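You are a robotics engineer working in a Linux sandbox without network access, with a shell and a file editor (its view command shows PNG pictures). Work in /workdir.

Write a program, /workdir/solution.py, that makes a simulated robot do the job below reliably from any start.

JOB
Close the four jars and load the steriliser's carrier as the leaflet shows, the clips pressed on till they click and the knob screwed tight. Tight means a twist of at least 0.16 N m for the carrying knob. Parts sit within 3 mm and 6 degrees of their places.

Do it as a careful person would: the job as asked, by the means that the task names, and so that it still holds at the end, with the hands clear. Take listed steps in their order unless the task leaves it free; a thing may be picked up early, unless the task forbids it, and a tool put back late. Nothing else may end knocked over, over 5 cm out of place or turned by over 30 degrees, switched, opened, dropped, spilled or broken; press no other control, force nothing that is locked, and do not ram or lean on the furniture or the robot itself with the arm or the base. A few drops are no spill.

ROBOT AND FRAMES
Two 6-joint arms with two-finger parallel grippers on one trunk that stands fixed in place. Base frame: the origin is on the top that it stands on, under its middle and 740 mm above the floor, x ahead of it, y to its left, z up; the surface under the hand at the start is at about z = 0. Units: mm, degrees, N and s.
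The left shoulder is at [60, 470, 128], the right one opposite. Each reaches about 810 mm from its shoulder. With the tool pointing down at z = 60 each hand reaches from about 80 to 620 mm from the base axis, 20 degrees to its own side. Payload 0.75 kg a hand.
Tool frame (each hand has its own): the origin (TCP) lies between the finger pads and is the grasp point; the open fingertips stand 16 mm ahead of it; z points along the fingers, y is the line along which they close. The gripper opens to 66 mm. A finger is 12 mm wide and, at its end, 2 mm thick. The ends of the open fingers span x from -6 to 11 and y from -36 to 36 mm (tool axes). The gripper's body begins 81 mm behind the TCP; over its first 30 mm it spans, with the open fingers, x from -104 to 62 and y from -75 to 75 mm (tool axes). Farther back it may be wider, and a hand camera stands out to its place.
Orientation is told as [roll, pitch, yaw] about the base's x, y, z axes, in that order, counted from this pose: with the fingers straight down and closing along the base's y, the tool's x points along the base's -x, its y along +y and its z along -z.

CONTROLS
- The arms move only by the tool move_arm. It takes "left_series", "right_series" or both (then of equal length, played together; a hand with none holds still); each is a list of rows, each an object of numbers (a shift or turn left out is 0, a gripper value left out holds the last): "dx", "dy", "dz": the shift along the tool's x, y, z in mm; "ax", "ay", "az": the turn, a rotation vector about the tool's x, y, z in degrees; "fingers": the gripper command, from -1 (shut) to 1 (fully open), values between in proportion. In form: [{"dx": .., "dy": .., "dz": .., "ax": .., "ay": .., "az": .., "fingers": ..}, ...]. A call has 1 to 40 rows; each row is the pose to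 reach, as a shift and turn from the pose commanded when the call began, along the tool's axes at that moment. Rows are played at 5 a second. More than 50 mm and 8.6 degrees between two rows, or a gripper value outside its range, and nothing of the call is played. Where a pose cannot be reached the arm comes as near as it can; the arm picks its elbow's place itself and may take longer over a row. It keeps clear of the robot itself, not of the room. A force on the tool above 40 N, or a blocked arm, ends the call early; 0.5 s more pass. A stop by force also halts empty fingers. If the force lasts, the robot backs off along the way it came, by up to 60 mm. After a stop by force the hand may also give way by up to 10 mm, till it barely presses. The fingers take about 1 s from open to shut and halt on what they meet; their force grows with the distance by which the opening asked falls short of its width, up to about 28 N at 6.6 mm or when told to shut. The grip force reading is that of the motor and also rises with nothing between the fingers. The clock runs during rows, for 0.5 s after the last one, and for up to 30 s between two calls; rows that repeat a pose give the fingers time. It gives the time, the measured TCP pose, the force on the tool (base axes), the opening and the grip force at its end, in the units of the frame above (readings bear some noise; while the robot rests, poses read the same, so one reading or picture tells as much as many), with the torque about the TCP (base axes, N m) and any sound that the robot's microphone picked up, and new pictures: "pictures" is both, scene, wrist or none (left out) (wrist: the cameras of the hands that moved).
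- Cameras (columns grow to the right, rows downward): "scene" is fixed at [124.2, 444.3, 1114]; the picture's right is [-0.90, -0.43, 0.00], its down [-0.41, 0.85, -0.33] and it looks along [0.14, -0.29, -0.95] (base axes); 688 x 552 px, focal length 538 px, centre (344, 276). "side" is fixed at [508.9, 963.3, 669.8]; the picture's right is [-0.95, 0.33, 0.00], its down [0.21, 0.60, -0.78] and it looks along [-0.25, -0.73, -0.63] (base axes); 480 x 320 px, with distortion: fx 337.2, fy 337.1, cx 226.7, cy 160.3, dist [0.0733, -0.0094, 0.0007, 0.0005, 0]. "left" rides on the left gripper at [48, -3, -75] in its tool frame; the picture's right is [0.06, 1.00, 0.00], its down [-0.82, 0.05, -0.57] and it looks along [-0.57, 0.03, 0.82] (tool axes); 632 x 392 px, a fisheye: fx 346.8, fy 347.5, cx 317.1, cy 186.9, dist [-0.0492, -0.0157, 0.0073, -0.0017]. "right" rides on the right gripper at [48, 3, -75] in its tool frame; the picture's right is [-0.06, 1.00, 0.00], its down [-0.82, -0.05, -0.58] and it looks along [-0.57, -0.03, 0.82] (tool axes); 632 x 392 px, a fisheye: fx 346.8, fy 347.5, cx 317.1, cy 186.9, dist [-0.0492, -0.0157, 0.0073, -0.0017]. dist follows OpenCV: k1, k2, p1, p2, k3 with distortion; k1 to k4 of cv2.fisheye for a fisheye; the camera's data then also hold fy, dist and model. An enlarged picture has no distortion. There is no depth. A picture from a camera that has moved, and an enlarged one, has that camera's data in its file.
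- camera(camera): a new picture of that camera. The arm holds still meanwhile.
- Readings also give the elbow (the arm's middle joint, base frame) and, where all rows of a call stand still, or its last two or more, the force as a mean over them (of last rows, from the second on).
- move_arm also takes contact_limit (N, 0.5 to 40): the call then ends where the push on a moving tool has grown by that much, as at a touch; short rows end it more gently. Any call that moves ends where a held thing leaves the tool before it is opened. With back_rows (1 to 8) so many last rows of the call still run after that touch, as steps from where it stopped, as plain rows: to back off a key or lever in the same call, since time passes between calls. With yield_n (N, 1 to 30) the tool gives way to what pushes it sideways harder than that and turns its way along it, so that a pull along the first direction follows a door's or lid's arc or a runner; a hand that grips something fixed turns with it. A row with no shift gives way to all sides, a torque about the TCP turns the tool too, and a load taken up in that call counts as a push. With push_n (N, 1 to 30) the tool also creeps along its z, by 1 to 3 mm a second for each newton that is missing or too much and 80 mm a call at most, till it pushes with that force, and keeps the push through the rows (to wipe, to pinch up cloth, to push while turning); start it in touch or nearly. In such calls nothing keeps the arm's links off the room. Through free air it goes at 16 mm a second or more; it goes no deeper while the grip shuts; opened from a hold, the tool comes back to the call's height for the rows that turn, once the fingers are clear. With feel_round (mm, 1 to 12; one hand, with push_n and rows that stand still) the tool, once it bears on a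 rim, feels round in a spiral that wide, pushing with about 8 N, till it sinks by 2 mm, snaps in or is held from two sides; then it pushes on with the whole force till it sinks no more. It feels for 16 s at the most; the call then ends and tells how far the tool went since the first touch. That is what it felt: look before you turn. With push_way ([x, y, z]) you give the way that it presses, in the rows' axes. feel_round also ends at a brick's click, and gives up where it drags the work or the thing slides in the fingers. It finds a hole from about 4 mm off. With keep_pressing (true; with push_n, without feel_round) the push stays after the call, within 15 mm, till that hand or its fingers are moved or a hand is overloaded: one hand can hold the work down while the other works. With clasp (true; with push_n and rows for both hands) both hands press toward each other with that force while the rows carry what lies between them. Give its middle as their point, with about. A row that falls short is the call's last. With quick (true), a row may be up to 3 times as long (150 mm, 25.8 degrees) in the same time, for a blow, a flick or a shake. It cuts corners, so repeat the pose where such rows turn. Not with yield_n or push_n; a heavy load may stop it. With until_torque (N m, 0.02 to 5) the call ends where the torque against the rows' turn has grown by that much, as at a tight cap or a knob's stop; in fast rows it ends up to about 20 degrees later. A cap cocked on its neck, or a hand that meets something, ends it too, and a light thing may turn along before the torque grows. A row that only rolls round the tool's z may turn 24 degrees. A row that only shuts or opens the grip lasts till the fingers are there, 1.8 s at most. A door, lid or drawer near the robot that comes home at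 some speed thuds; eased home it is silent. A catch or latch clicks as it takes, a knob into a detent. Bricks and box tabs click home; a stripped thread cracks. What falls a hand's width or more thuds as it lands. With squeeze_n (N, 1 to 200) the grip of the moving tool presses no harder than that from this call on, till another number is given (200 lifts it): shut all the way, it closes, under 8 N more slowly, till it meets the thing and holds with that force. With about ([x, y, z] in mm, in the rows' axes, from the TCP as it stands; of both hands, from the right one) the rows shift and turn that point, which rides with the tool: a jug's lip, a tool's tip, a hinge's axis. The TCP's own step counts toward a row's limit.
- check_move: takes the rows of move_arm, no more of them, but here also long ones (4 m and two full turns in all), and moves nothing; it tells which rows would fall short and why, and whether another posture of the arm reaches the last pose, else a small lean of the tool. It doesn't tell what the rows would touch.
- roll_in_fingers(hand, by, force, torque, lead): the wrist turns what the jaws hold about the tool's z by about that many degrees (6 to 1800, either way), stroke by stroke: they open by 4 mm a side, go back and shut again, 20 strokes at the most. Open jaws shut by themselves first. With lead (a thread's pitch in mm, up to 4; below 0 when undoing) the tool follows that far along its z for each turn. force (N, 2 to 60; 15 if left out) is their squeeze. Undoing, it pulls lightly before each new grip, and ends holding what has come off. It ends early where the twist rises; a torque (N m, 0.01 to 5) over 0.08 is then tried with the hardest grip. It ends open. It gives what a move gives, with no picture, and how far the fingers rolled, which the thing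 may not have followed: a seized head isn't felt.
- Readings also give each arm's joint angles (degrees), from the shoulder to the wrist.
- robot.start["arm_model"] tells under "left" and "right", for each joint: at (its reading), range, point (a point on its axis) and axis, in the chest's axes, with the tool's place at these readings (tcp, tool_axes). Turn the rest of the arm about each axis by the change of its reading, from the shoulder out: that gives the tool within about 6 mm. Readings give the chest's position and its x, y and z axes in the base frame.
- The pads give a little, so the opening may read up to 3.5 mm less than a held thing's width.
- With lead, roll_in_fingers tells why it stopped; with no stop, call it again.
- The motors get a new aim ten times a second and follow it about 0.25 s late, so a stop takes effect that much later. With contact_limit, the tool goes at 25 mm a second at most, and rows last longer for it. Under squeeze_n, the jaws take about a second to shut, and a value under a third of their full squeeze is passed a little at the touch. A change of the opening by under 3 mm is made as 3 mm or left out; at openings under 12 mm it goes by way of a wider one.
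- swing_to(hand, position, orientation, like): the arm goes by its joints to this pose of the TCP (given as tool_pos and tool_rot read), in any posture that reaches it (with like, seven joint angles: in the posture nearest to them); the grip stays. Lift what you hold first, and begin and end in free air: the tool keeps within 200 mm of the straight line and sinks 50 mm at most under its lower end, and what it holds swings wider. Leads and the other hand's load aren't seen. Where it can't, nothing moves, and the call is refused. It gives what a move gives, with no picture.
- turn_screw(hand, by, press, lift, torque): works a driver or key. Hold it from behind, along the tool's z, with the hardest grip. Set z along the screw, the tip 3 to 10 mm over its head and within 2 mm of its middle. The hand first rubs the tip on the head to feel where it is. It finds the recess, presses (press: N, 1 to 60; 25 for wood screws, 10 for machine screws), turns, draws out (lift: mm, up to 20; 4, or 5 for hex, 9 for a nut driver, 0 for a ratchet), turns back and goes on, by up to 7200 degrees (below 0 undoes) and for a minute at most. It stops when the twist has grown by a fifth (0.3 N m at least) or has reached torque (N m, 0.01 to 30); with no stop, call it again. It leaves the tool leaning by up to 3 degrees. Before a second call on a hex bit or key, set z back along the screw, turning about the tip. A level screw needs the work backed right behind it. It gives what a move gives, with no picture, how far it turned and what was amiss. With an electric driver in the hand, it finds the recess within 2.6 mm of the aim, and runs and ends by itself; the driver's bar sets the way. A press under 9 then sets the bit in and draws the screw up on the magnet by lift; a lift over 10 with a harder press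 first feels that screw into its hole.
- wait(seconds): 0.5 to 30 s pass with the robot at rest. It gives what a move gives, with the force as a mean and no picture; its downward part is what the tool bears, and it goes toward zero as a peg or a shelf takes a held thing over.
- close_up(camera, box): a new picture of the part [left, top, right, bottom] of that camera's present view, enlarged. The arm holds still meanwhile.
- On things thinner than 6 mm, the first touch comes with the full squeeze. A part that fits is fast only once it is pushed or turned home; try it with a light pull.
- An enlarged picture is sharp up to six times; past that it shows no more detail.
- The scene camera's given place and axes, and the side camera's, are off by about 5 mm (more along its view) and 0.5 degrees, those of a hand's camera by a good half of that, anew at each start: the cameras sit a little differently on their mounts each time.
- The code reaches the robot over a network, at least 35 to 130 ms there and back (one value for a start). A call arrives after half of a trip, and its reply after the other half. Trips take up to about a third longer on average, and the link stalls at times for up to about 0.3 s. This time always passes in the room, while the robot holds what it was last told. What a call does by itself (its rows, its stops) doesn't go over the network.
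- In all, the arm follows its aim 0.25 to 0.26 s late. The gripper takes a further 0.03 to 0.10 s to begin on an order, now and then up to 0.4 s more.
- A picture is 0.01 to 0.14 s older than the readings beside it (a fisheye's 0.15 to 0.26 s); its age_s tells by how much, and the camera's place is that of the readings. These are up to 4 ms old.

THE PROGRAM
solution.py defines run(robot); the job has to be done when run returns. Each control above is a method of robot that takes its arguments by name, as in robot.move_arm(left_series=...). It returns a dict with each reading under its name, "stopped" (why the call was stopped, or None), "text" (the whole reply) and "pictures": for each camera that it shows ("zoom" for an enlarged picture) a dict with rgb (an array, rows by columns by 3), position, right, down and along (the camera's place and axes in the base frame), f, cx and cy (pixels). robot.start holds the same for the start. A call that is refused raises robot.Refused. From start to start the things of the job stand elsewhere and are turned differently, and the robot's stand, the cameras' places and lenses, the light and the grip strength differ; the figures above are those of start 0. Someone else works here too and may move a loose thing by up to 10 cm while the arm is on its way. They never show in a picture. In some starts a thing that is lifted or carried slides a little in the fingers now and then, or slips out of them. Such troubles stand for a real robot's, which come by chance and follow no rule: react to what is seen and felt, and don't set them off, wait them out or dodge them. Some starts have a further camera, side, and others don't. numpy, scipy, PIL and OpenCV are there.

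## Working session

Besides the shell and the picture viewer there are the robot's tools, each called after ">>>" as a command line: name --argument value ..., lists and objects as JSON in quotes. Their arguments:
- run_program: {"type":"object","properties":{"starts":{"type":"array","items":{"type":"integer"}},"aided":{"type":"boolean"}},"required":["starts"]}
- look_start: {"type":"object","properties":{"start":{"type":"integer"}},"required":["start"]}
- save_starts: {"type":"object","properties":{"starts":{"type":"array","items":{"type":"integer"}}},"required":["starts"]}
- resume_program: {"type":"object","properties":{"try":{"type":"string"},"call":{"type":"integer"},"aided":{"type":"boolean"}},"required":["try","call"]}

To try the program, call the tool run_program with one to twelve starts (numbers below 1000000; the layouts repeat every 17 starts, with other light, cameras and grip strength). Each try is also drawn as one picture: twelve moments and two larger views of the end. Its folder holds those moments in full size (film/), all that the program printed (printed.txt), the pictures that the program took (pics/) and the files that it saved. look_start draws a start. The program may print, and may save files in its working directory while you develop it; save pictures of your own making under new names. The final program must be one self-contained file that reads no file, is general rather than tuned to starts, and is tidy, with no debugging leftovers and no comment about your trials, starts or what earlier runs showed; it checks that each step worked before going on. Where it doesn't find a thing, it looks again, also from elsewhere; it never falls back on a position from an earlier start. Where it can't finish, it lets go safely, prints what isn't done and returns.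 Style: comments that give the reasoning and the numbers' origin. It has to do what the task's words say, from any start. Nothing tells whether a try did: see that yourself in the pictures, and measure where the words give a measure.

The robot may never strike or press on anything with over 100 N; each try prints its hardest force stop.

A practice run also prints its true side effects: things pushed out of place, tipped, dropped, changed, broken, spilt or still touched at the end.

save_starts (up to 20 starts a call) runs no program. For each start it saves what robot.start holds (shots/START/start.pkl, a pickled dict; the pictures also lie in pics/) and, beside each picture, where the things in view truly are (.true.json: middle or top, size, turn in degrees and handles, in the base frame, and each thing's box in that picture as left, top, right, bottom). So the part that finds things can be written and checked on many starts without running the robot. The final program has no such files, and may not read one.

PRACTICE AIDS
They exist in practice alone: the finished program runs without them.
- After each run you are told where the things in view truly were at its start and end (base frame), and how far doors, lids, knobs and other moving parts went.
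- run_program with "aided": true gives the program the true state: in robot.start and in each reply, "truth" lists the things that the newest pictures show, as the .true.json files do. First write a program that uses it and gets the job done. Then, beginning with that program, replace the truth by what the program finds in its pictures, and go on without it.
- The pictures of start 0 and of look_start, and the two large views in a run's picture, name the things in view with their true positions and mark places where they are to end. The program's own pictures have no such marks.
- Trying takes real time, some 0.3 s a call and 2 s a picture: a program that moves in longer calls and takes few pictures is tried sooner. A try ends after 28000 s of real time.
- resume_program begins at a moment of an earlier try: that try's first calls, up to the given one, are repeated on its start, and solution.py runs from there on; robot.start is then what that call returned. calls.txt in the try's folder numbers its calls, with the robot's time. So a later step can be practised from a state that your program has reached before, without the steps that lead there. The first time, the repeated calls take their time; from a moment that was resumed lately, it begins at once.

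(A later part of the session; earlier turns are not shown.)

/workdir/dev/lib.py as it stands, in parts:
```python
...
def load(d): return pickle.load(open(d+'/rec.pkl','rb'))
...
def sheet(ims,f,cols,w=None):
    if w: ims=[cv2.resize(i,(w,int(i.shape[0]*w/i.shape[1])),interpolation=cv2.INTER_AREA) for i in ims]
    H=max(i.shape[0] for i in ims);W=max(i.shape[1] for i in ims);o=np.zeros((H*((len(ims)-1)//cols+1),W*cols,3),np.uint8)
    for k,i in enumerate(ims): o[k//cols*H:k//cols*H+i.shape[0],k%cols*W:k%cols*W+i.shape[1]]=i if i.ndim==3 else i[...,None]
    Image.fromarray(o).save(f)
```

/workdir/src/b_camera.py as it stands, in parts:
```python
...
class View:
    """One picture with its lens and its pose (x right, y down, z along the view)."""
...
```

```bash
cd /workdir; cat src/d_room.py dev/rec.py dev/lib.py dev/e4.py
```

```text
# ---------------------------------------------------------------------------------------------
# Keeping clear of things
# ---------------------------------------------------------------------------------------------

def block(x, y, top, radius=0.0, half=(0.0, 0.0), yaw=0.0):
    """An obstacle that stands on the table: a rectangle widened by a radius, up to a height."""
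    return np.array([x, y, yaw, *half, radius, top], float)


# The trunk's pole and foot and the arms' feet, measured in the scene pictures.
ROBOT_BLOCKS = [block(0, 0, 1200, 25), block(0, 0, 60, 55)] + [
    part for y in (470, -470) for part in (block(60, y, 25, 105), block(60, y, 165, 65))]


def finger_outline(opening, levels):
    """For each level (tool z) the finger's span in x and its inner and outer y.

    Measured in close-ups that one hand took of the other: the fingers are wedges whose inner
    faces part by 4 degrees toward the hand.
    """
    half = opening / 2 + 0.4
    return (np.interp(levels, [-58, -40, 16], [-26, -18.7, -1.7]),
            np.interp(levels, [-58, -20, 16], [29, 16, 8.2]),
            half + np.interp(levels, [-80, 16], [7, 0]),
            half + np.interp(levels, [-60, -20, 16], [28, 15.2, 1.85]))


def hand_balls(opening):
    """Balls (x, y, z, radius) in the tool frame that cover the hand, margin included.

    The margin grows from the fingertips, which the hand camera guides, to the hand's body.
    """
    levels = np.array([16, 9, 0, -10, -22, -34, -46, -58, -70])
    balls = [grid(np.linspace(left, right, 3 if z > -5 else 5), [-outer, -inner, inner, outer], z,
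                  np.interp(z, [-58, 16], [3.5, 0.8]))
             for z, left, right, inner, outer in zip(levels, *finger_outline(opening, levels))]
    balls += [grid([-18, 0, 18], np.linspace(-66, 66, 9), [-92], [15]),        # the fingers' rail
              grid([34, 50], [0], [-85], [17]),                                # the camera
              grid([-101, -88, -72], [-11, 11], [-110, -132], [18]),           # the box opposite it
              grid([0], [0], [-135, -165, -200], [48])]                        # motor and wrist
    return np.vstack(balls)


def carried(pose, balls):
    """Balls taken along by a pose, or by each pose of a stack."""
    centres = apply(pose, balls[:, :3])
    return np.concatenate([centres, np.broadcast_to(balls[:, 3:], centres.shape[:-1] + (1,))], -1)


def clearance(balls, blocks, enough=40.0):
    """The least gap between each set of balls and the blocks or the table, up to enough."""
    x, y, z, radius = np.moveaxis(balls, -1, 0)
    gaps = np.minimum(z - radius, enough)
    for bx, by, yaw, half_x, half_y, rounding, top in blocks:
        span = np.hypot(half_x, half_y) + rounding + enough
        near = (z - radius < top + enough) & (np.maximum(np.abs(x - bx), np.abs(y - by)) < span + radius)
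        if near.any():
            dx, dy = x[near] - bx, y[near] - by
            cos, sin = np.cos(np.radians(yaw)), np.sin(np.radians(yaw))
            u, v = np.abs(cos * dx + sin * dy) - half_x, np.abs(cos * dy - sin * dx) - half_y
            beside = np.hypot(np.maximum(u, 0), np.maximum(v, 0)) + np.minimum(np.maximum(u, v), 0) - rounding
            above = z[near] - top
            outside = np.hypot(np.maximum(beside, 0), np.maximum(above, 0))
            distance = outside + np.minimum(np.maximum(beside, above), 0)
            gaps[near] = np.minimum(gaps[near], distance - radius[near])
    return gaps.min(-1)


def arm_clearance(arm, joints, balls, blocks, enough=40.0):
    """The clearance of the forearm, and of balls that ride with the tool, at each posture."""
    _, fore, tool = arm.links(joints)
    forearm = grid(np.linspace(0, 270, 10), [0], [0], [38])
    return clearance(np.concatenate([carried(tool, balls), carried(fore, forearm)], -2), blocks, enough)


def between(*postures):
    """A path through these postures, in steps of 2 degrees of the arm or 6 of the wrist."""
    legs = [np.linspace(a, b, int(np.max(np.abs(b - a) / [2, 2, 2, 6, 6, 6])) + 2)[1:]
            for a, b in zip(postures, postures[1:])]
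    return np.vstack(legs)


def raised(arm, joints, balls, height, reach):
    """The posture lifted until its lowest ball is at this height, and drawn in to this reach."""
    tool = arm.tool(joints)
    rise = max(0.0, height - np.min(apply(tool, balls[:, :3])[:, 2] - balls[:, 3]))
    wrist = tool[:3, 3] - HAND_LENGTH * tool[:3, 2] + [0, 0, rise] - SHOULDERS[arm.side][:3, 3]
    room = min(reach, np.sqrt(max(595.0 ** 2 - wrist[2] ** 2, 1.0)))    # 595 mm: the elbow's limit
    pull = wrist[:2] * (min(1.0, room / length(wrist[:2])) - 1)
    lifted = arm.solve(nudge(tool, [*pull, rise, 0, 0, 0]))
    if np.abs(lifted - joints)[[3, 5]].max() > 60:
        lifted[3:] = joints[3:]     # keeping the tool's attitude would flip the wrist
    return np.clip(lifted, JOINT_LOW, JOINT_HIGH)


def route(arm, goal, balls, blocks, start=None):
    """A path to the goal posture: straight if that is free, else up, across and down."""
    start = arm.joints if start is None else start
    ends = arm_clearance(arm, np.array([start, goal]), balls, blocks)
    best, best_spare = None, -np.inf
    for height, reach in [(0, 600), (110, 600), (175, 600), (225, 600), (270, 600), (240, 400), (300, 280)]:
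        path = between(start, *(raised(arm, q, balls, height, reach) for q in (start, goal)), goal)
        # On the way the arm trails its path by a centimetre or two, so it needs 28 mm; close to
        # its ends it only has to gain on the room that it has there.
        tips = arm.tool(np.vstack([start, path]))[:, :3, 3]
        way = np.cumsum(length(np.diff(tips, axis=0)))
        need = np.minimum(28, np.minimum(ends[0] + 0.15 * way, ends[1] + 0.15 * (way[-1] - way)) - 1)
        gaps = arm_clearance(arm, path, balls, blocks)
        spare = np.min(gaps - need)
        if spare >= 0:
            return path
        if spare > best_spare and np.all(gaps >= np.minimum(need / 3, need)):
            best, best_spare = path, spare
    if best is None:
        raise Trouble(f"no free way for the {arm.side} arm")
    return best




# ---- development harness (not part of the solution)
import pickle as _pk, time as _tm, traceback as _tb
np.set_printoptions(suppress=True,precision=2,linewidth=220)
def _strip(r):
    if not isinstance(r,dict): return r
    r=dict(r)
    if r.get('pictures'): r['pictures']={k:{a:b for a,b in v.items() if a!='rgb'} for k,v in r['pictures'].items()}
    return r
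class _Rec:
    def __init__(s,robot):
        s._r=robot;s.start=robot.start;s.Refused=robot.Refused;s.calls=[];s.truth=robot.start.get('truth')
    def __getattr__(s,name):
        f=getattr(s._r,name)
        def g(**k):
            try: r=f(**k)
            except s.Refused as e:
                s.calls.append((name,k,('refused',str(e))));log('REFUSED',name,str(e)[:300]);raise
            s.calls.append((name,k,_strip(r)))
            if r.get('truth'): s.truth=r['truth']
            return r
        return g
_out=None;_rec=None;_t0=_tm.time();SAVE={}
def log(*a):
    global _out
    if _out is None: _out=open('out.txt','w')
    print(f'[{len(_rec.calls) if _rec else 0}]',*a,file=_out,flush=True)
_run=run
def run(robot):
    global _rec
    _rec=_Rec(robot)
    try: _run(_rec)
    except Exception:
        log(_tb.format_exc());print(_tb.format_exc()[-400:])
    finally:
        log('real time',round(_tm.time()-_t0),'cpu',round(_tm.process_time()))
        _pk.dump((_strip(robot.start),_rec.calls,SAVE),open('rec.pkl','wb'))
import pickle,glob,sys,time,os
from PIL import Image
exec(''.join(open(f).read() for f in sorted(glob.glob('/workdir/src/[a-z]_*.py'))))
np.set_printoptions(suppress=True,precision=2,linewidth=220)
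def load(d): return pickle.load(open(d+'/rec.pkl','rb'))
def rpy(p,r):
    T=shift(*p);T[:3,:3]=Rotation.from_euler('xyz',r,degrees=True).as_matrix();return T@FINGERS_DOWN
def dots(view,P,im=None,sc=1,col=(255,0,0),r=1):
    if im is None: im=cv2.resize(view.rgb,None,fx=sc,fy=sc,interpolation=cv2.INTER_CUBIC)
    sc=im.shape[1]/view.rgb.shape[1]
    for u in view.pixels(P):
        if np.all(np.abs(u)<5000): cv2.circle(im,(int((u[0]+.5)*sc*8-4),int((u[1]+.5)*sc*8-4)),int(8*r),col,-1,cv2.LINE_AA,3)
    return im
def sheet(ims,f,cols,w=None):
    if w: ims=[cv2.resize(i,(w,int(i.shape[0]*w/i.shape[1])),interpolation=cv2.INTER_AREA) for i in ims]
    H=max(i.shape[0] for i in ims);W=max(i.shape[1] for i in ims);o=np.zeros((H*((len(ims)-1)//cols+1),W*cols,3),np.uint8)
    for k,i in enumerate(ims): o[k//cols*H:k//cols*H+i.shape[0],k%cols*W:k%cols*W+i.shape[1]]=i if i.ndim==3 else i[...,None]
    Image.fromarray(o).save(f)
import pickle,time
def run(robot):
    D=SAVE;D.update(cal=[],tiles=[])
    np.set_printoptions(suppress=True,precision=2,linewidth=200)
    P=log
    T=robot.start['truth'];C=np.array(T[0]['centre']);C[2]=30
    arms=[Arm(robot,s) for s in('left','right')]
    blocks=ROBOT_BLOCKS+[block(400,0,150,0,(200,800)),block(760,0,330,0,(150,800)),block(400,-250,190,0,(200,250))]
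    balls=hand_balls(66)
    park={a.side:np.array([125*np.sign(SHOULDERS[a.side][1,3]),-35,112,0,103,0.]) for a in arms}
    def topark(a):
        up=raised(a,a.joints,balls,260,600);f=park[a.side].copy();f[0]=a.joints[0]
        a.go(between(a.joints,up,f,park[a.side]))
    for a in arms: topark(a);P(a.joints)
    r=robot.camera(camera='scene');D['scene']=r['pictures']['scene'];P(r['text']);D['truth']=r.get('truth');P(r.keys())
    for i in range(3):
        for j in range(3):
            r=robot.close_up(camera='scene',box=[229*i,184*j,229*i+230,184*j+184]);D['tiles'].append(r['pictures']['zoom'])
    P(r.keys())
    for a in arms:
        g=grid(np.arange(0,360,30),[10,25,40],np.arange(0,360,45),[260,330])
        cams=shift(*C)@turn('z',g[:,0])@turn('y',g[:,1])@turn('z',g[:,2])@shift(0,0,g[:,3])@turn('x',180)@turn('x',-11)
        q=a.solve(cams@inverse(a.mount));ok=a.allows(q)&(np.abs(q[:,3])<70)&(q[:,4]>25)&(q[:,2]>30);q=q[ok]
        q=q[arm_clearance(a,q,balls,blocks)>25];P(a.side,len(q))
        sig=np.r_[1,1,1,4,4,4,0,.05,.15,.1,.1,0,5,5,4,.3,.3,.3,3,3,3,.4,.4,.4]
        def seen(e): return inverse(a.camera(q,e))@shift(*C)
        s0=seen(np.zeros(24));J=np.stack([to_six(inverse(s0)@seen(np.eye(24)[k]*sig[k]*.01))*100 for k in range(24)],-1)/np.array([.4,.4,.6,.2,.2,.1])[:,None]
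        I=np.swapaxes(J,1,2)@J;H=np.eye(24);ch=[]
        for k in range(9):
            i=np.argmax(np.linalg.slogdet(H+I)[1]);H=H+I[i];ch.append(q[i])
        ch.sort(key=lambda q:q[5])
        f=park[a.side].copy();f[0]=ch[0][0];a.go(between(a.joints,f))
        for k,qq in enumerate(ch):
            a.go(route(a,qq,balls,blocks));P(k,gap(a.tool(),a.tool(qq)),[l for l in a.reply['text'].split('\n') if not l.startswith(('left','right','chest','t:'))])
            if k%3==1:
                for it in range(3): P('   settle',a.settle(a.tool(qq),tries=1))
            v=a.lens.at(a.camera(a.joints));pts=C+grid([-110,110],[-110,110],[0])*[.8,.8,1];pts=np.vstack([pts,C+[0,0,117]])
            box=v.box_round(pts,30,1.0)
            r=robot.close_up(camera=a.side,box=box)
            D['cal'].append(dict(side=a.side,q=a.joints.copy(),pic=r['pictures']['zoom'],box=box,))
            if k==4:
                r=robot.close_up(camera=a.side,box=[100,0,534,392]);D[a.side+'_fing']=dict(pic=r['pictures']['zoom'],q=a.joints.copy(),w=a.opening)
        P(a.lead.weights)
        topark(a)
```

```bash
cd /workdir; cat dev/xedge.py dev/t2.py dev/t4.py dev/t6.py; ls runs runs/013_start18 runs/013_start18/pics | head -80
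```

```text
import cv2
from scipy.optimize import least_squares
def circ(c,r,n=40,a0=0,a1=360):
    a=np.radians(np.linspace(a0,a1,n,endpoint=False)+(a1-a0)/n/2)
    u=np.c_[np.cos(a),np.sin(a),0*a];return np.asarray(c,float)+r*u,np.c_[-u[:,1],u[:,0],0*a],u
def seg(a,b,n=8):
    a=np.asarray(a,float);b=np.asarray(b,float);t=(np.arange(n)+.5)[:,None]/n
    return a+(b-a)*t,np.tile((b-a)/np.linalg.norm(b-a),(n,1))
def sil(c,r,z0,z1,eye,n=8):
    d=np.asarray(eye[:2])-c[:2];D=np.linalg.norm(d);b=np.arctan2(d[1],d[0]);w=np.arccos(min(1,r/D))
    o=[seg([c[0]+r*np.cos(b+s*w),c[1]+r*np.sin(b+s*w),z0],[c[0]+r*np.cos(b+s*w),c[1]+r*np.sin(b+s*w),z1],n) for s in(1,-1)]
    return np.vstack([o[0][0],o[1][0]]),np.vstack([o[0][1],o[1][1]])
def search(img,uv,nrm,reach,sig):
    s=np.arange(-reach-1,reach+1.01,.5);t=np.c_[-nrm[:,1],nrm[:,0]]
    pr=0
    for k in(-1,0,1):
        m=((uv+k*t)[:,None,:]+s[None,:,None]*nrm[:,None,:]).astype(np.float32)
        pr=pr+cv2.remap(img,m[...,0],m[...,1],cv2.INTER_CUBIC,borderMode=cv2.BORDER_REPLICATE)/3
    g=np.linalg.norm(pr[:,2:]-pr[:,:-2],axis=2);s=s[1:-1]
    pk=(g[:,1:-1]>=g[:,2:])&(g[:,1:-1]>g[:,:-2])
    sc=np.where(pk,np.sqrt(g[:,1:-1]),0)*np.exp(-.5*(s[1:-1]/sig)**2)
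    i=sc.argmax(1)+1;j=np.arange(len(i));a,b,c=g[j,i-1],g[j,i],g[j,i+1]
    off=s[i]+.25*(a-c)/np.minimum(a-2*b+c,-1e-6)
    return off,b*(sc.max(1)>0)
def fmask(cam):
    g=cv2.GaussianBlur(cam.rgb,(0,0),1).astype(int);m=((g.max(2)<75)&(g.max(2)-g.min(2)<18)).astype(np.uint8)
    m=cv2.morphologyEx(m,cv2.MORPH_OPEN,np.ones((9,9)))
    return cv2.dilate(m,np.ones((13,13)))>0
def draw(cam,P,f=None,sc=1,col=(255,0,0),im=None):
    if im is None: im=cv2.resize(cam.rgb,None,fx=sc,fy=sc,interpolation=cv2.INTER_CUBIC)
    for u in cam.proj(P):
        if np.all(np.abs(u)<5000): cv2.circle(im,(int((u[0]+.5)*sc*8-4),int((u[1]+.5)*sc*8-4)),8,col,-1,cv2.LINE_AA,3)
    if f: Image.fromarray(im).save(f)
    return im
exec(open('dev/xbase.py').read());exec(open('dev/xedge.py').read())
G=dict(Ro=107,Ri=103,H=16,rc=66,ro=29,ri=26.5,h=16,tc=88,to=10.5,ti=8.5,th=56,pr=4.5,wr=10,w0=131,w1=135,fl=4)
def model(G,eye,fine=True):
    P=[];T=[]
    def add(p,t,m=None):
        P.append(p);T.append(t);V.append(np.ones(len(p),bool) if m is None else m)
    V=[]
    add(*circ([0,0,G['H']],G['Ro'],90)[:2]);add(*circ([0,0,G['H']],G['Ri'],90)[:2])
    p,t,u=circ([0,0,0],G['Ro'],90);d=eye-p;add(p,t,(d*u).sum(1)/np.linalg.norm(d,axis=1)>.3)
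    for a in(45,135,225,315):
        c=Rz(a)@[G['rc'],0,G['h']]
        add(*circ(c,G['ro'],30)[:2]);add(*circ(c,G['ri'],30)[:2])
        p,t,u=circ([c[0],c[1],G['fl']],G['ri'],30);d=eye-p;add(p,t,((d*u).sum(1)/np.linalg.norm(d,axis=1)<-.3)&(d[:,2]/np.linalg.norm(d,axis=1)>.4))
    c=np.array([0,G['tc'],G['th']]);add(*circ(c,G['to'],20)[:2]);add(*circ(c,G['ti'],20)[:2]);add(*sil(c,G['to'],25,G['th'],eye,6))
    add(*sil(np.zeros(3),G['pr'],30,115,eye,10))
    p,t,u=circ([0,0,G['w1']],G['wr'],20);d=eye-p;add(p,t,(d*u).sum(1)<0)
    p,t,u=circ([0,0,G['w0']],G['wr'],20);d=eye-p;add(p,t,(d*u).sum(1)>0)
    return np.vstack(P),np.vstack(T),np.concatenate(V)
def posed(c0,x):
    import copy
    c=copy.copy(c0);c.R=rv(x[3:])@c0.R;c.p=c0.p+x[:3];return c
def local(d,C,yaw):
    c=Cam(d);c.p=Rz(-yaw)@(c.p-C);c.R=Rz(-yaw)@c.R;c.img=c.rgb.astype(np.float32);c.mask=fmask(c);return c
def assoc(c,G,reach,sig):
    P,T,V=model(G,c.p);uv=c.proj(P);t=c.proj(P+.1*T)-uv;t/=np.linalg.norm(t,axis=1,keepdims=True);n=np.c_[t[:,1],-t[:,0]]
    h,w=c.mask.shape;V&=(uv[:,0]>4)&(uv[:,0]<w-5)&(uv[:,1]>4)&(uv[:,1]<h-5);V[V]=~c.mask[uv[V,1].astype(int),uv[V,0].astype(int)]
    off,g=search(c.img,uv,n,reach,sig);V&=g>4
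    return P,V,uv+off[:,None]*n,n,np.minimum(g,25)**.5/5
def coarse(c,G,rad=60):
    P,T,V=model(G,c.p);uv=c.proj(P[V]);t=c.proj(P[V]+.1*T[V])-uv;t/=np.linalg.norm(t,axis=1,keepdims=True)
    b=cv2.GaussianBlur(c.img,(0,0),1.2);gx=cv2.Sobel(b,cv2.CV_32F,1,0)/8;gy=cv2.Sobel(b,cv2.CV_32F,0,1)/8
    A=(gx*gx-gy*gy).sum(2);B=2*(gx*gy).sum(2);M=np.hypot(A,B)+30;A=cv2.GaussianBlur(A/M*~c.mask,(0,0),2);B=cv2.GaussianBlur(B/M*~c.mask,(0,0),2)
    pad=rad+400;A=np.pad(A,pad);B=np.pad(B,pad);S=0
    for u,tt in zip(uv,t):
        x,y=int(u[0]+pad),int(u[1]+pad)
        if min(x,y)<rad or y+rad+1>A.shape[0] or x+rad+1>A.shape[1]: continue
        S=S+(tt[1]**2-tt[0]**2)*A[y-rad:y+rad+1,x-rad:x+rad+1]-2*tt[0]*tt[1]*B[y-rad:y+rad+1,x-rad:x+rad+1]
    j,i=np.unravel_index(S.argmax(),S.shape);u0=c.proj([0,0,15]);a=c.ray(u0);b=c.ray(u0+[i-rad,j-rad])
    return posed(c,np.r_[0,0,0,np.degrees(np.cross(b,a))])
def fitpose(c,G,sigs=(5,4,3,2,1.5,1,1)):
    for sig in sigs:
        P,V,q,n,w=assoc(c,G,max(3,int(2.5*sig)),sig)
        f=lambda x:np.r_[((posed(c,x).proj(P[V])-q[V])*n[V]).sum(1)*w[V],x*.05]
        r=least_squares(f,np.zeros(6),loss='cauchy',f_scale=sig/2);c=posed(c,r.x)
    c.q=(np.abs(r.fun[:-6])<.5).mean();return c
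if __name__=='__main__':
    log,Z,st=pickle.load(open('runs/006_start7/data.pkl','rb'))
    cams=[local(Z['carrier'],np.array([410,13,0]),-92)]+[local(l['r']['pictures'][l['side']],np.array([410,13,0]),-92) for l in log if l['r'].get('pictures')]
    _,Z=pickle.load(open('runs/005_start4/data.pkl','rb'))
    cams+=[local(Z[k],np.array([372,97,0]),-96) for k in('carrier','carr','carr_w','seal','post')]
    cams=[fitpose(coarse(c,G,100 if c.model is None else 60),G) for c in cams]
    keys=[k for k in G if k!='Ro']
    for it in range(6):
        good=[c for c in cams if c.q>np.percentile([c.q for c in cams],20)];A=[assoc(c,G,4,1.5) for c in good]
        Hs=0;bs=0
        for c,(P,V,q,n,w) in zip(good,A):
            def f(x):
                g=dict(G);g.update({k:G[k]+d for k,d in zip(keys,x[6:])});cc=posed(c,x[:6])
                return ((cc.proj(model(g,c.p)[0][V])-q[V])*n[V]).sum(1)*w[V]
            N=6+len(keys);r0=f(np.zeros(N));J=np.array([(f(np.eye(N)[i]*.01)-r0)/.01 for i in range(N)]).T
            W=1/(1+(r0/.7)**2);H=J.T@(J*W[:,None]);b=J.T@(r0*W);K=H[6:,:6]@np.linalg.inv(H[:6,:6]+1e-3*np.eye(6))
            Hs=Hs+H[6:,6:]-K@H[:6,6:];bs=bs+b[6:]-K@b[:6]
        d=-np.linalg.solve(Hs+np.eye(len(keys)),bs)*1.5
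        G.update({k:G[k]+x for k,x in zip(keys,d)});cams=[fitpose(c,G,(2,1.5,1)) for c in cams]
        print({k:round(float(v),1) for k,v in G.items()},np.mean([c.q for c in cams]))
    print(np.round([c.q for c in cams],2))
    for i,c in enumerate([cams[0],cams[3],cams[26]]+cams[-4:-1]):
        P,T,V=model(G,c.p);draw(c,P[V],f'/tmp/o{i}.png',1.5)
exec(open('dev/xbase.py').read())
from scipy.optimize import least_squares
np.set_printoptions(suppress=True,linewidth=200,precision=2)
D=pickle.load(open('/tmp/tour7.pkl','rb'))
def grav(side,q):
    m=[.8,.45,.5,.35,.75]
    R=Rz(q[0]);ax=[R[:,2]];pt=[SH[side]]
    R=R@Ry(q[1]);ax.append(R[:,1]);pt.append(SH[side]);e=SH[side]+R@[59.55,0,300];c1=SH[side]+R@[20,0,210]
    R=R@Ry(q[2]-90);ax.append(R[:,1]);pt.append(e);w=e+R@[300,0,0];c2=e+R@[110,0,0];c3=e+R@[250,0,0]
    R=R@Rx(q[3]);ax.append(R[:,0]);pt.append(w);R=R@Ry(q[4]);ax.append(R[:,1]);pt.append(w);c4=w+R@[46,0,10]
    R=R@Rx(q[5]);ax.append(R[:,0]);pt.append(w);c5=w+R@[100,0,15]
    cs=[c1,c2,c3,c4,c5];first=[0,0,1,2,3,4]
    return np.array([sum(np.cross(cs[k]-pt[j],[0,0,-9.81e-3*m[k]])@ax[j] for k in range(first[j],5)) for j in range(6)])
for use in (['off','cam'],['off','cam','g'],['off','cam','g','base'],['off','cam','g','base','len']):
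  for side in('left','right'):
    d=[o for o in D if o['side']==side]
    Tc=[(rpy2R(o['r'][side+'_tool_rot']).T@(o['cam'][0]-o['r'][side+'_tool_pos']),rpy2R(o['r'][side+'_tool_rot']).T@o['cam'][1]) for o in d]
    pc=np.mean([t[0] for t in Tc],0);Rc=Tc[0][1];Gv=[grav(side,o['q']) for o in d]
    def f(x,full=False):
        r=[]
        for o,g in zip(d,Gv):
            p,R=fk(side,o['q']+x[:6]+x[12:18]*g*('g' in use))
            if 'base' in use: p=rv(x[21:24])@(p-SH[side])+SH[side]+x[18:21];R=rv(x[21:24])@R
            P=p+R@(pc+x[6:9]);RR=R@rv(x[9:12])@Rc
            C=np.array([410,13,20]);Dm=o['R']@RR.T
            r.append(np.r_[o['p']+Dm@(C-P)-C,logR(Dm)*2])
        r=np.array(r)
        return r if full else np.r_[r.ravel(),x[:6]/8,x[6:9]/(3 if 'len' not in use else 10),x[9:12]/.5,x[12:18]/3,x[18:21]/5,x[21:24]/1]
    s=least_squares(f,np.zeros(24),loss='soft_l1');r=f(s.x,True);x=s.x
    print(use,side,'rms',np.sqrt((r**2).mean(0))/[1,1,1,2,2,2],'\n   off',x[:6],'cam',x[6:12],'g',x[12:18],'base',x[18:])
print(np.std(Gv,0),np.mean(Gv,0))
exec(open('dev/xbase.py').read());exec(open('dev/xedge.py').read())
import copy
np.set_printoptions(suppress=True,linewidth=200,precision=2)
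V=[]
def tool(d,side,pic,w,key):
    c=Cam(pic);Rt=rpy2R(d[side+'_tool_rot']);c.p=Rt.T@(c.p-d[side+'_tool_pos']);c.R=Rt.T@c.R;c.img=c.rgb.astype(np.float32);c.w=w;c.key=key;V.append(c)
for s in range(17):
    d=pickle.load(open(f'shots/{s}/start.pkl','rb'))
    for side in('left','right'): tool(d,side,d['pictures'][side],66,(s,side))
log,Z=pickle.load(open('runs/005_start4/data.pkl','rb'))
import glob
c4=[c for c in V if c.key==(4,'right')][0]
for f,w in zip(sorted(glob.glob('runs/004_start4/pics/*right.png'))[2::2],(50.1,33,17.1)):
    c=copy.copy(c4);c.rgb=np.array(Image.open(f).convert('RGB'));c.img=c.rgb.astype(np.float32);c.w=w;V.append(c)
print(np.mean([c.p*[1,1 if c.key[1]=='right' else -1,1] for c in V[:34]],0),np.std([c.p*[1,1 if c.key[1]=='right' else -1,1] for c in V[:34]],0))
# x of tip edge ends, slope of the inner edge, outer edge
g=np.array([8.,-2,-17.5,2,16,16.5,16,4,0])
def model(g,w):
    o=[]
    for s in(1,-1):
        y=s*(w/2+g[8])
        o+=[seg([g[0]-1,y,16],[g[1]+1,y,16],6),seg([g[1],y,16],[g[2],y+s*g[7],-40],16),seg([g[0],y+s*g[3],16],[g[4],y+s*g[5],-20],14)]
    return np.vstack([a for a,b in o]),np.vstack([b for a,b in o])
def posed(c0,x):
    c=copy.copy(c0);c.R=rv(x[3:])@c0.R;c.p=c0.p+x[:3];return c
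keys=sorted({c.key for c in V});X={k:np.zeros(6) for k in keys}
def dark(img): return cv2.merge([np.minimum(img.mean(2),95)]*3)
for c in V:
    c.img=dark(c.img);m=cv2.morphologyEx((c.img[...,0]<80).astype(np.uint8),cv2.MORPH_CLOSE,np.ones((3,3)));m=cv2.morphologyEx(m,cv2.MORPH_OPEN,np.ones((3,3)));c.bin=cv2.merge([cv2.GaussianBlur(m*np.float32(60),(0,0),1)]*3)
for it,sig in enumerate((20,14,10,6,4,3,2,1.5,1,1)):
    A=[]
    for c in V:
        cc=posed(c,X[c.key]);P,T=model(g,c.w);uv=cc.proj(P);t=cc.proj(P+.1*T)-uv;t/=np.linalg.norm(t,axis=1,keepdims=True);n=np.c_[t[:,1],-t[:,0]]
        off,st=search(c.img if sig<3 else c.bin,uv,n,int(2*sig+2),sig);A.append((uv+off[:,None]*n,n,st>10))
    def f(x):
        gg=x[:9];r=[]
        for c,(q,n,m) in zip(V,A):
            i=9+6*keys.index(c.key);r.append(((posed(c,x[i:i+6]).proj(model(gg,c.w)[0])-q)*n).sum(1)*m)
        return np.r_[np.concatenate(r),(x[9:].reshape(-1,6)/[1.5,1.5,1.5,.3,.3,.3]).ravel()*.3,x[6]-16]
    from scipy.sparse import lil_matrix
    N=72;S=lil_matrix((N*len(V)+6*len(keys)+1,9+6*len(keys)));S[:,:9]=1
    for j,c in enumerate(V): i=9+6*keys.index(c.key);S[N*j:N*j+N,i:i+6]=1
    for i in range(6*len(keys)): S[N*len(V)+i,9+i]=1
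    r=least_squares(f,np.r_[g,np.concatenate([X[k] for k in keys])],jac_sparsity=S,loss='cauchy',f_scale=max(.5,sig/3),max_nfev=15)
    g=r.x[:9];X={k:r.x[9+6*i:15+6*i] for i,k in enumerate(keys)};print(g,np.median(np.abs(r.fun[:N*len(V)])))
print(np.mean(list(X.values()),0),np.std(list(X.values()),0));print(X[(7,'left')],X[(7,'right')])
act=np.array([(c.p+X[c.key][:3])*[1,1 if c.key[1]=='right' else -1,1] for c in V[:34]]);print('true mount',act.mean(0),act.std(0))
print(np.round([np.median(np.abs(r.fun[N*j:N*j+N])) for j in range(len(V))],2))
for i,c in enumerate([V[0],V[15],V[-1],V[-2]]): draw(posed(c,X[c.key]),model(g,c.w)[0],f'/tmp/o{i}.png',1.5)
runs:
002_start4
003_start22
003_start5
004_start4
005_start4
006_start3
006_start7
007_start0
008_start11
009_start11
010_start11
011_start11
012_start11
012_start28
012_start45
013_start18
013_start19
013_start20
013_start22
013_start23
013_start24
013_start25
013_start29
013_start32
013_start33

runs/013_start18:
calls.txt
film
film.png
out.txt
pics
printed.txt
rec.pkl
solution.py

runs/013_start18/pics:
000_left.json
000_left.png
000_right.json
000_right.png
000_scene.json
000_scene.png
000_side.json
000_side.png
010_scene.json
010_scene.png
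011_zoom.json
011_zoom.png
012_zoom.json
012_zoom.png
013_zoom.json
013_zoom.png
014_zoom.json
014_zoom.png
015_zoom.json
015_zoom.png
016_zoom.json
016_zoom.png
017_zoom.json
017_zoom.png
018_zoom.json
018_zoom.png
019_zoom.json
019_zoom.png
026_zoom.json
026_zoom.png
032_zoom.json
032_zoom.png
035_zoom.json
035_zoom.png
037_zoom.json
037_zoom.png
044_zoom.json
044_zoom.png
045_zoom.json
045_zoom.png
049_zoom.json
049_zoom.png
```

View /workdir/start0/pics/000_scene.png

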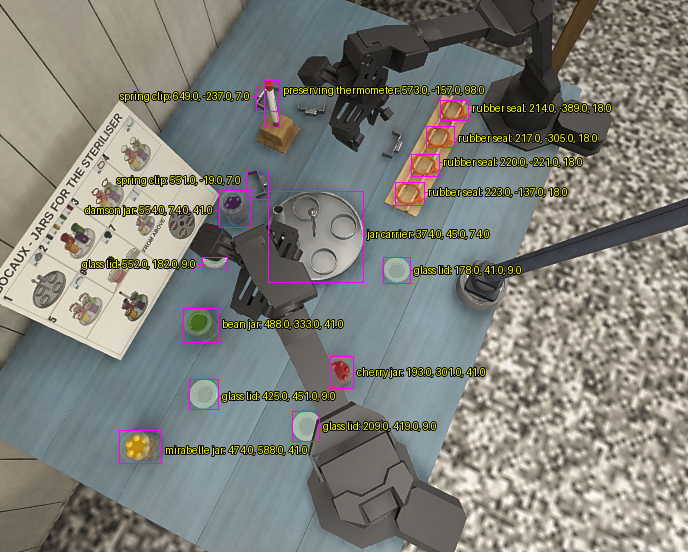

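```bash
cd /workdir; cat > dev/v1.py <<'E'
exec(open('dev/lib.py').read())
def stitch(S):
    v=View(S['scene']);big=np.zeros((552*3,688*3,3),np.uint8)
    for t in S['tiles']:
        w=View(t);k=3*v.focal[0]/w.focal[0]
        c=(v.centre+.5)*3-.5
        M=np.array([[k,0,c[0]-k*w.centre[0]],[0,k,c[1]-k*w.centre[1]]])
        cv2.warpAffine(w.rgb,M,big.shape[1::-1],big,cv2.INTER_LINEAR,cv2.BORDER_TRANSPARENT)
    return big
for s in (18,22,29):
    st,calls,S=load(f'runs/013_start{s}')
    print(s,View(S['scene']).focal,View(S['scene']).centre,[(t['f'],t['cx'],t['cy']) for t in S['tiles'][:2]+S['tiles'][4:5]],S['scene']['position'])
    Image.fromarray(stitch(S)).save(f'/tmp/st{s}.png')
st,calls,S=load('runs/013_start18')
sheet([c['pic']['rgb'] for c in S['cal']]+[S['left_fing']['pic']['rgb'],S['right_fing']['pic']['rgb']],'/tmp/cal.png',5,380)
print(S['truth'][:3])
E
python3 dev/v1.py
```

```text
18 [636.3 636.3] [344. 276.] [(1903.3, 1029.0, 825.6), (1903.3, 1029.0, 276.0), (1903.3, 344.0, 276.0)] [ -84.7  -53.5 1152.9]
22 [589.2 589.2] [344. 276.] [(1762.4, 1029.0, 825.6), (1762.4, 1029.0, 276.0), (1762.4, 344.0, 276.0)] [  26.2    8.4 1216.4]
29 [446.2 446.2] [344. 276.] [(1334.8, 1029.0, 825.6), (1334.8, 1029.0, 276.0), (1334.8, 344.0, 276.0)] [ 131.7  164.4 1137.4]
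[{'name': 'jar carrier', 'centre': [189.0, 20.0, 74.0], 'size': [214.0, 214.0, 147.0], 'yaw': 168.0, 'tilt': 0, 'foot_top_z': [0.0, 147.0]}, {'name': 'cherry jar', 'centre': [491.0, 249.0, 41.0], 'size': [57.0, 57.0, 81.0], 'yaw': 135.0, 'tilt': 0, 'foot_top_z': [0.0, 81.0]}, {'name': 'rubber seal', 'centre': [246.0, -193.0, 18.0], 'size': [68.0, 57.0, 4.0], 'yaw': 180.0, 'tilt': 0, 'foot_top_z': [16.0, 20.0]}]
```

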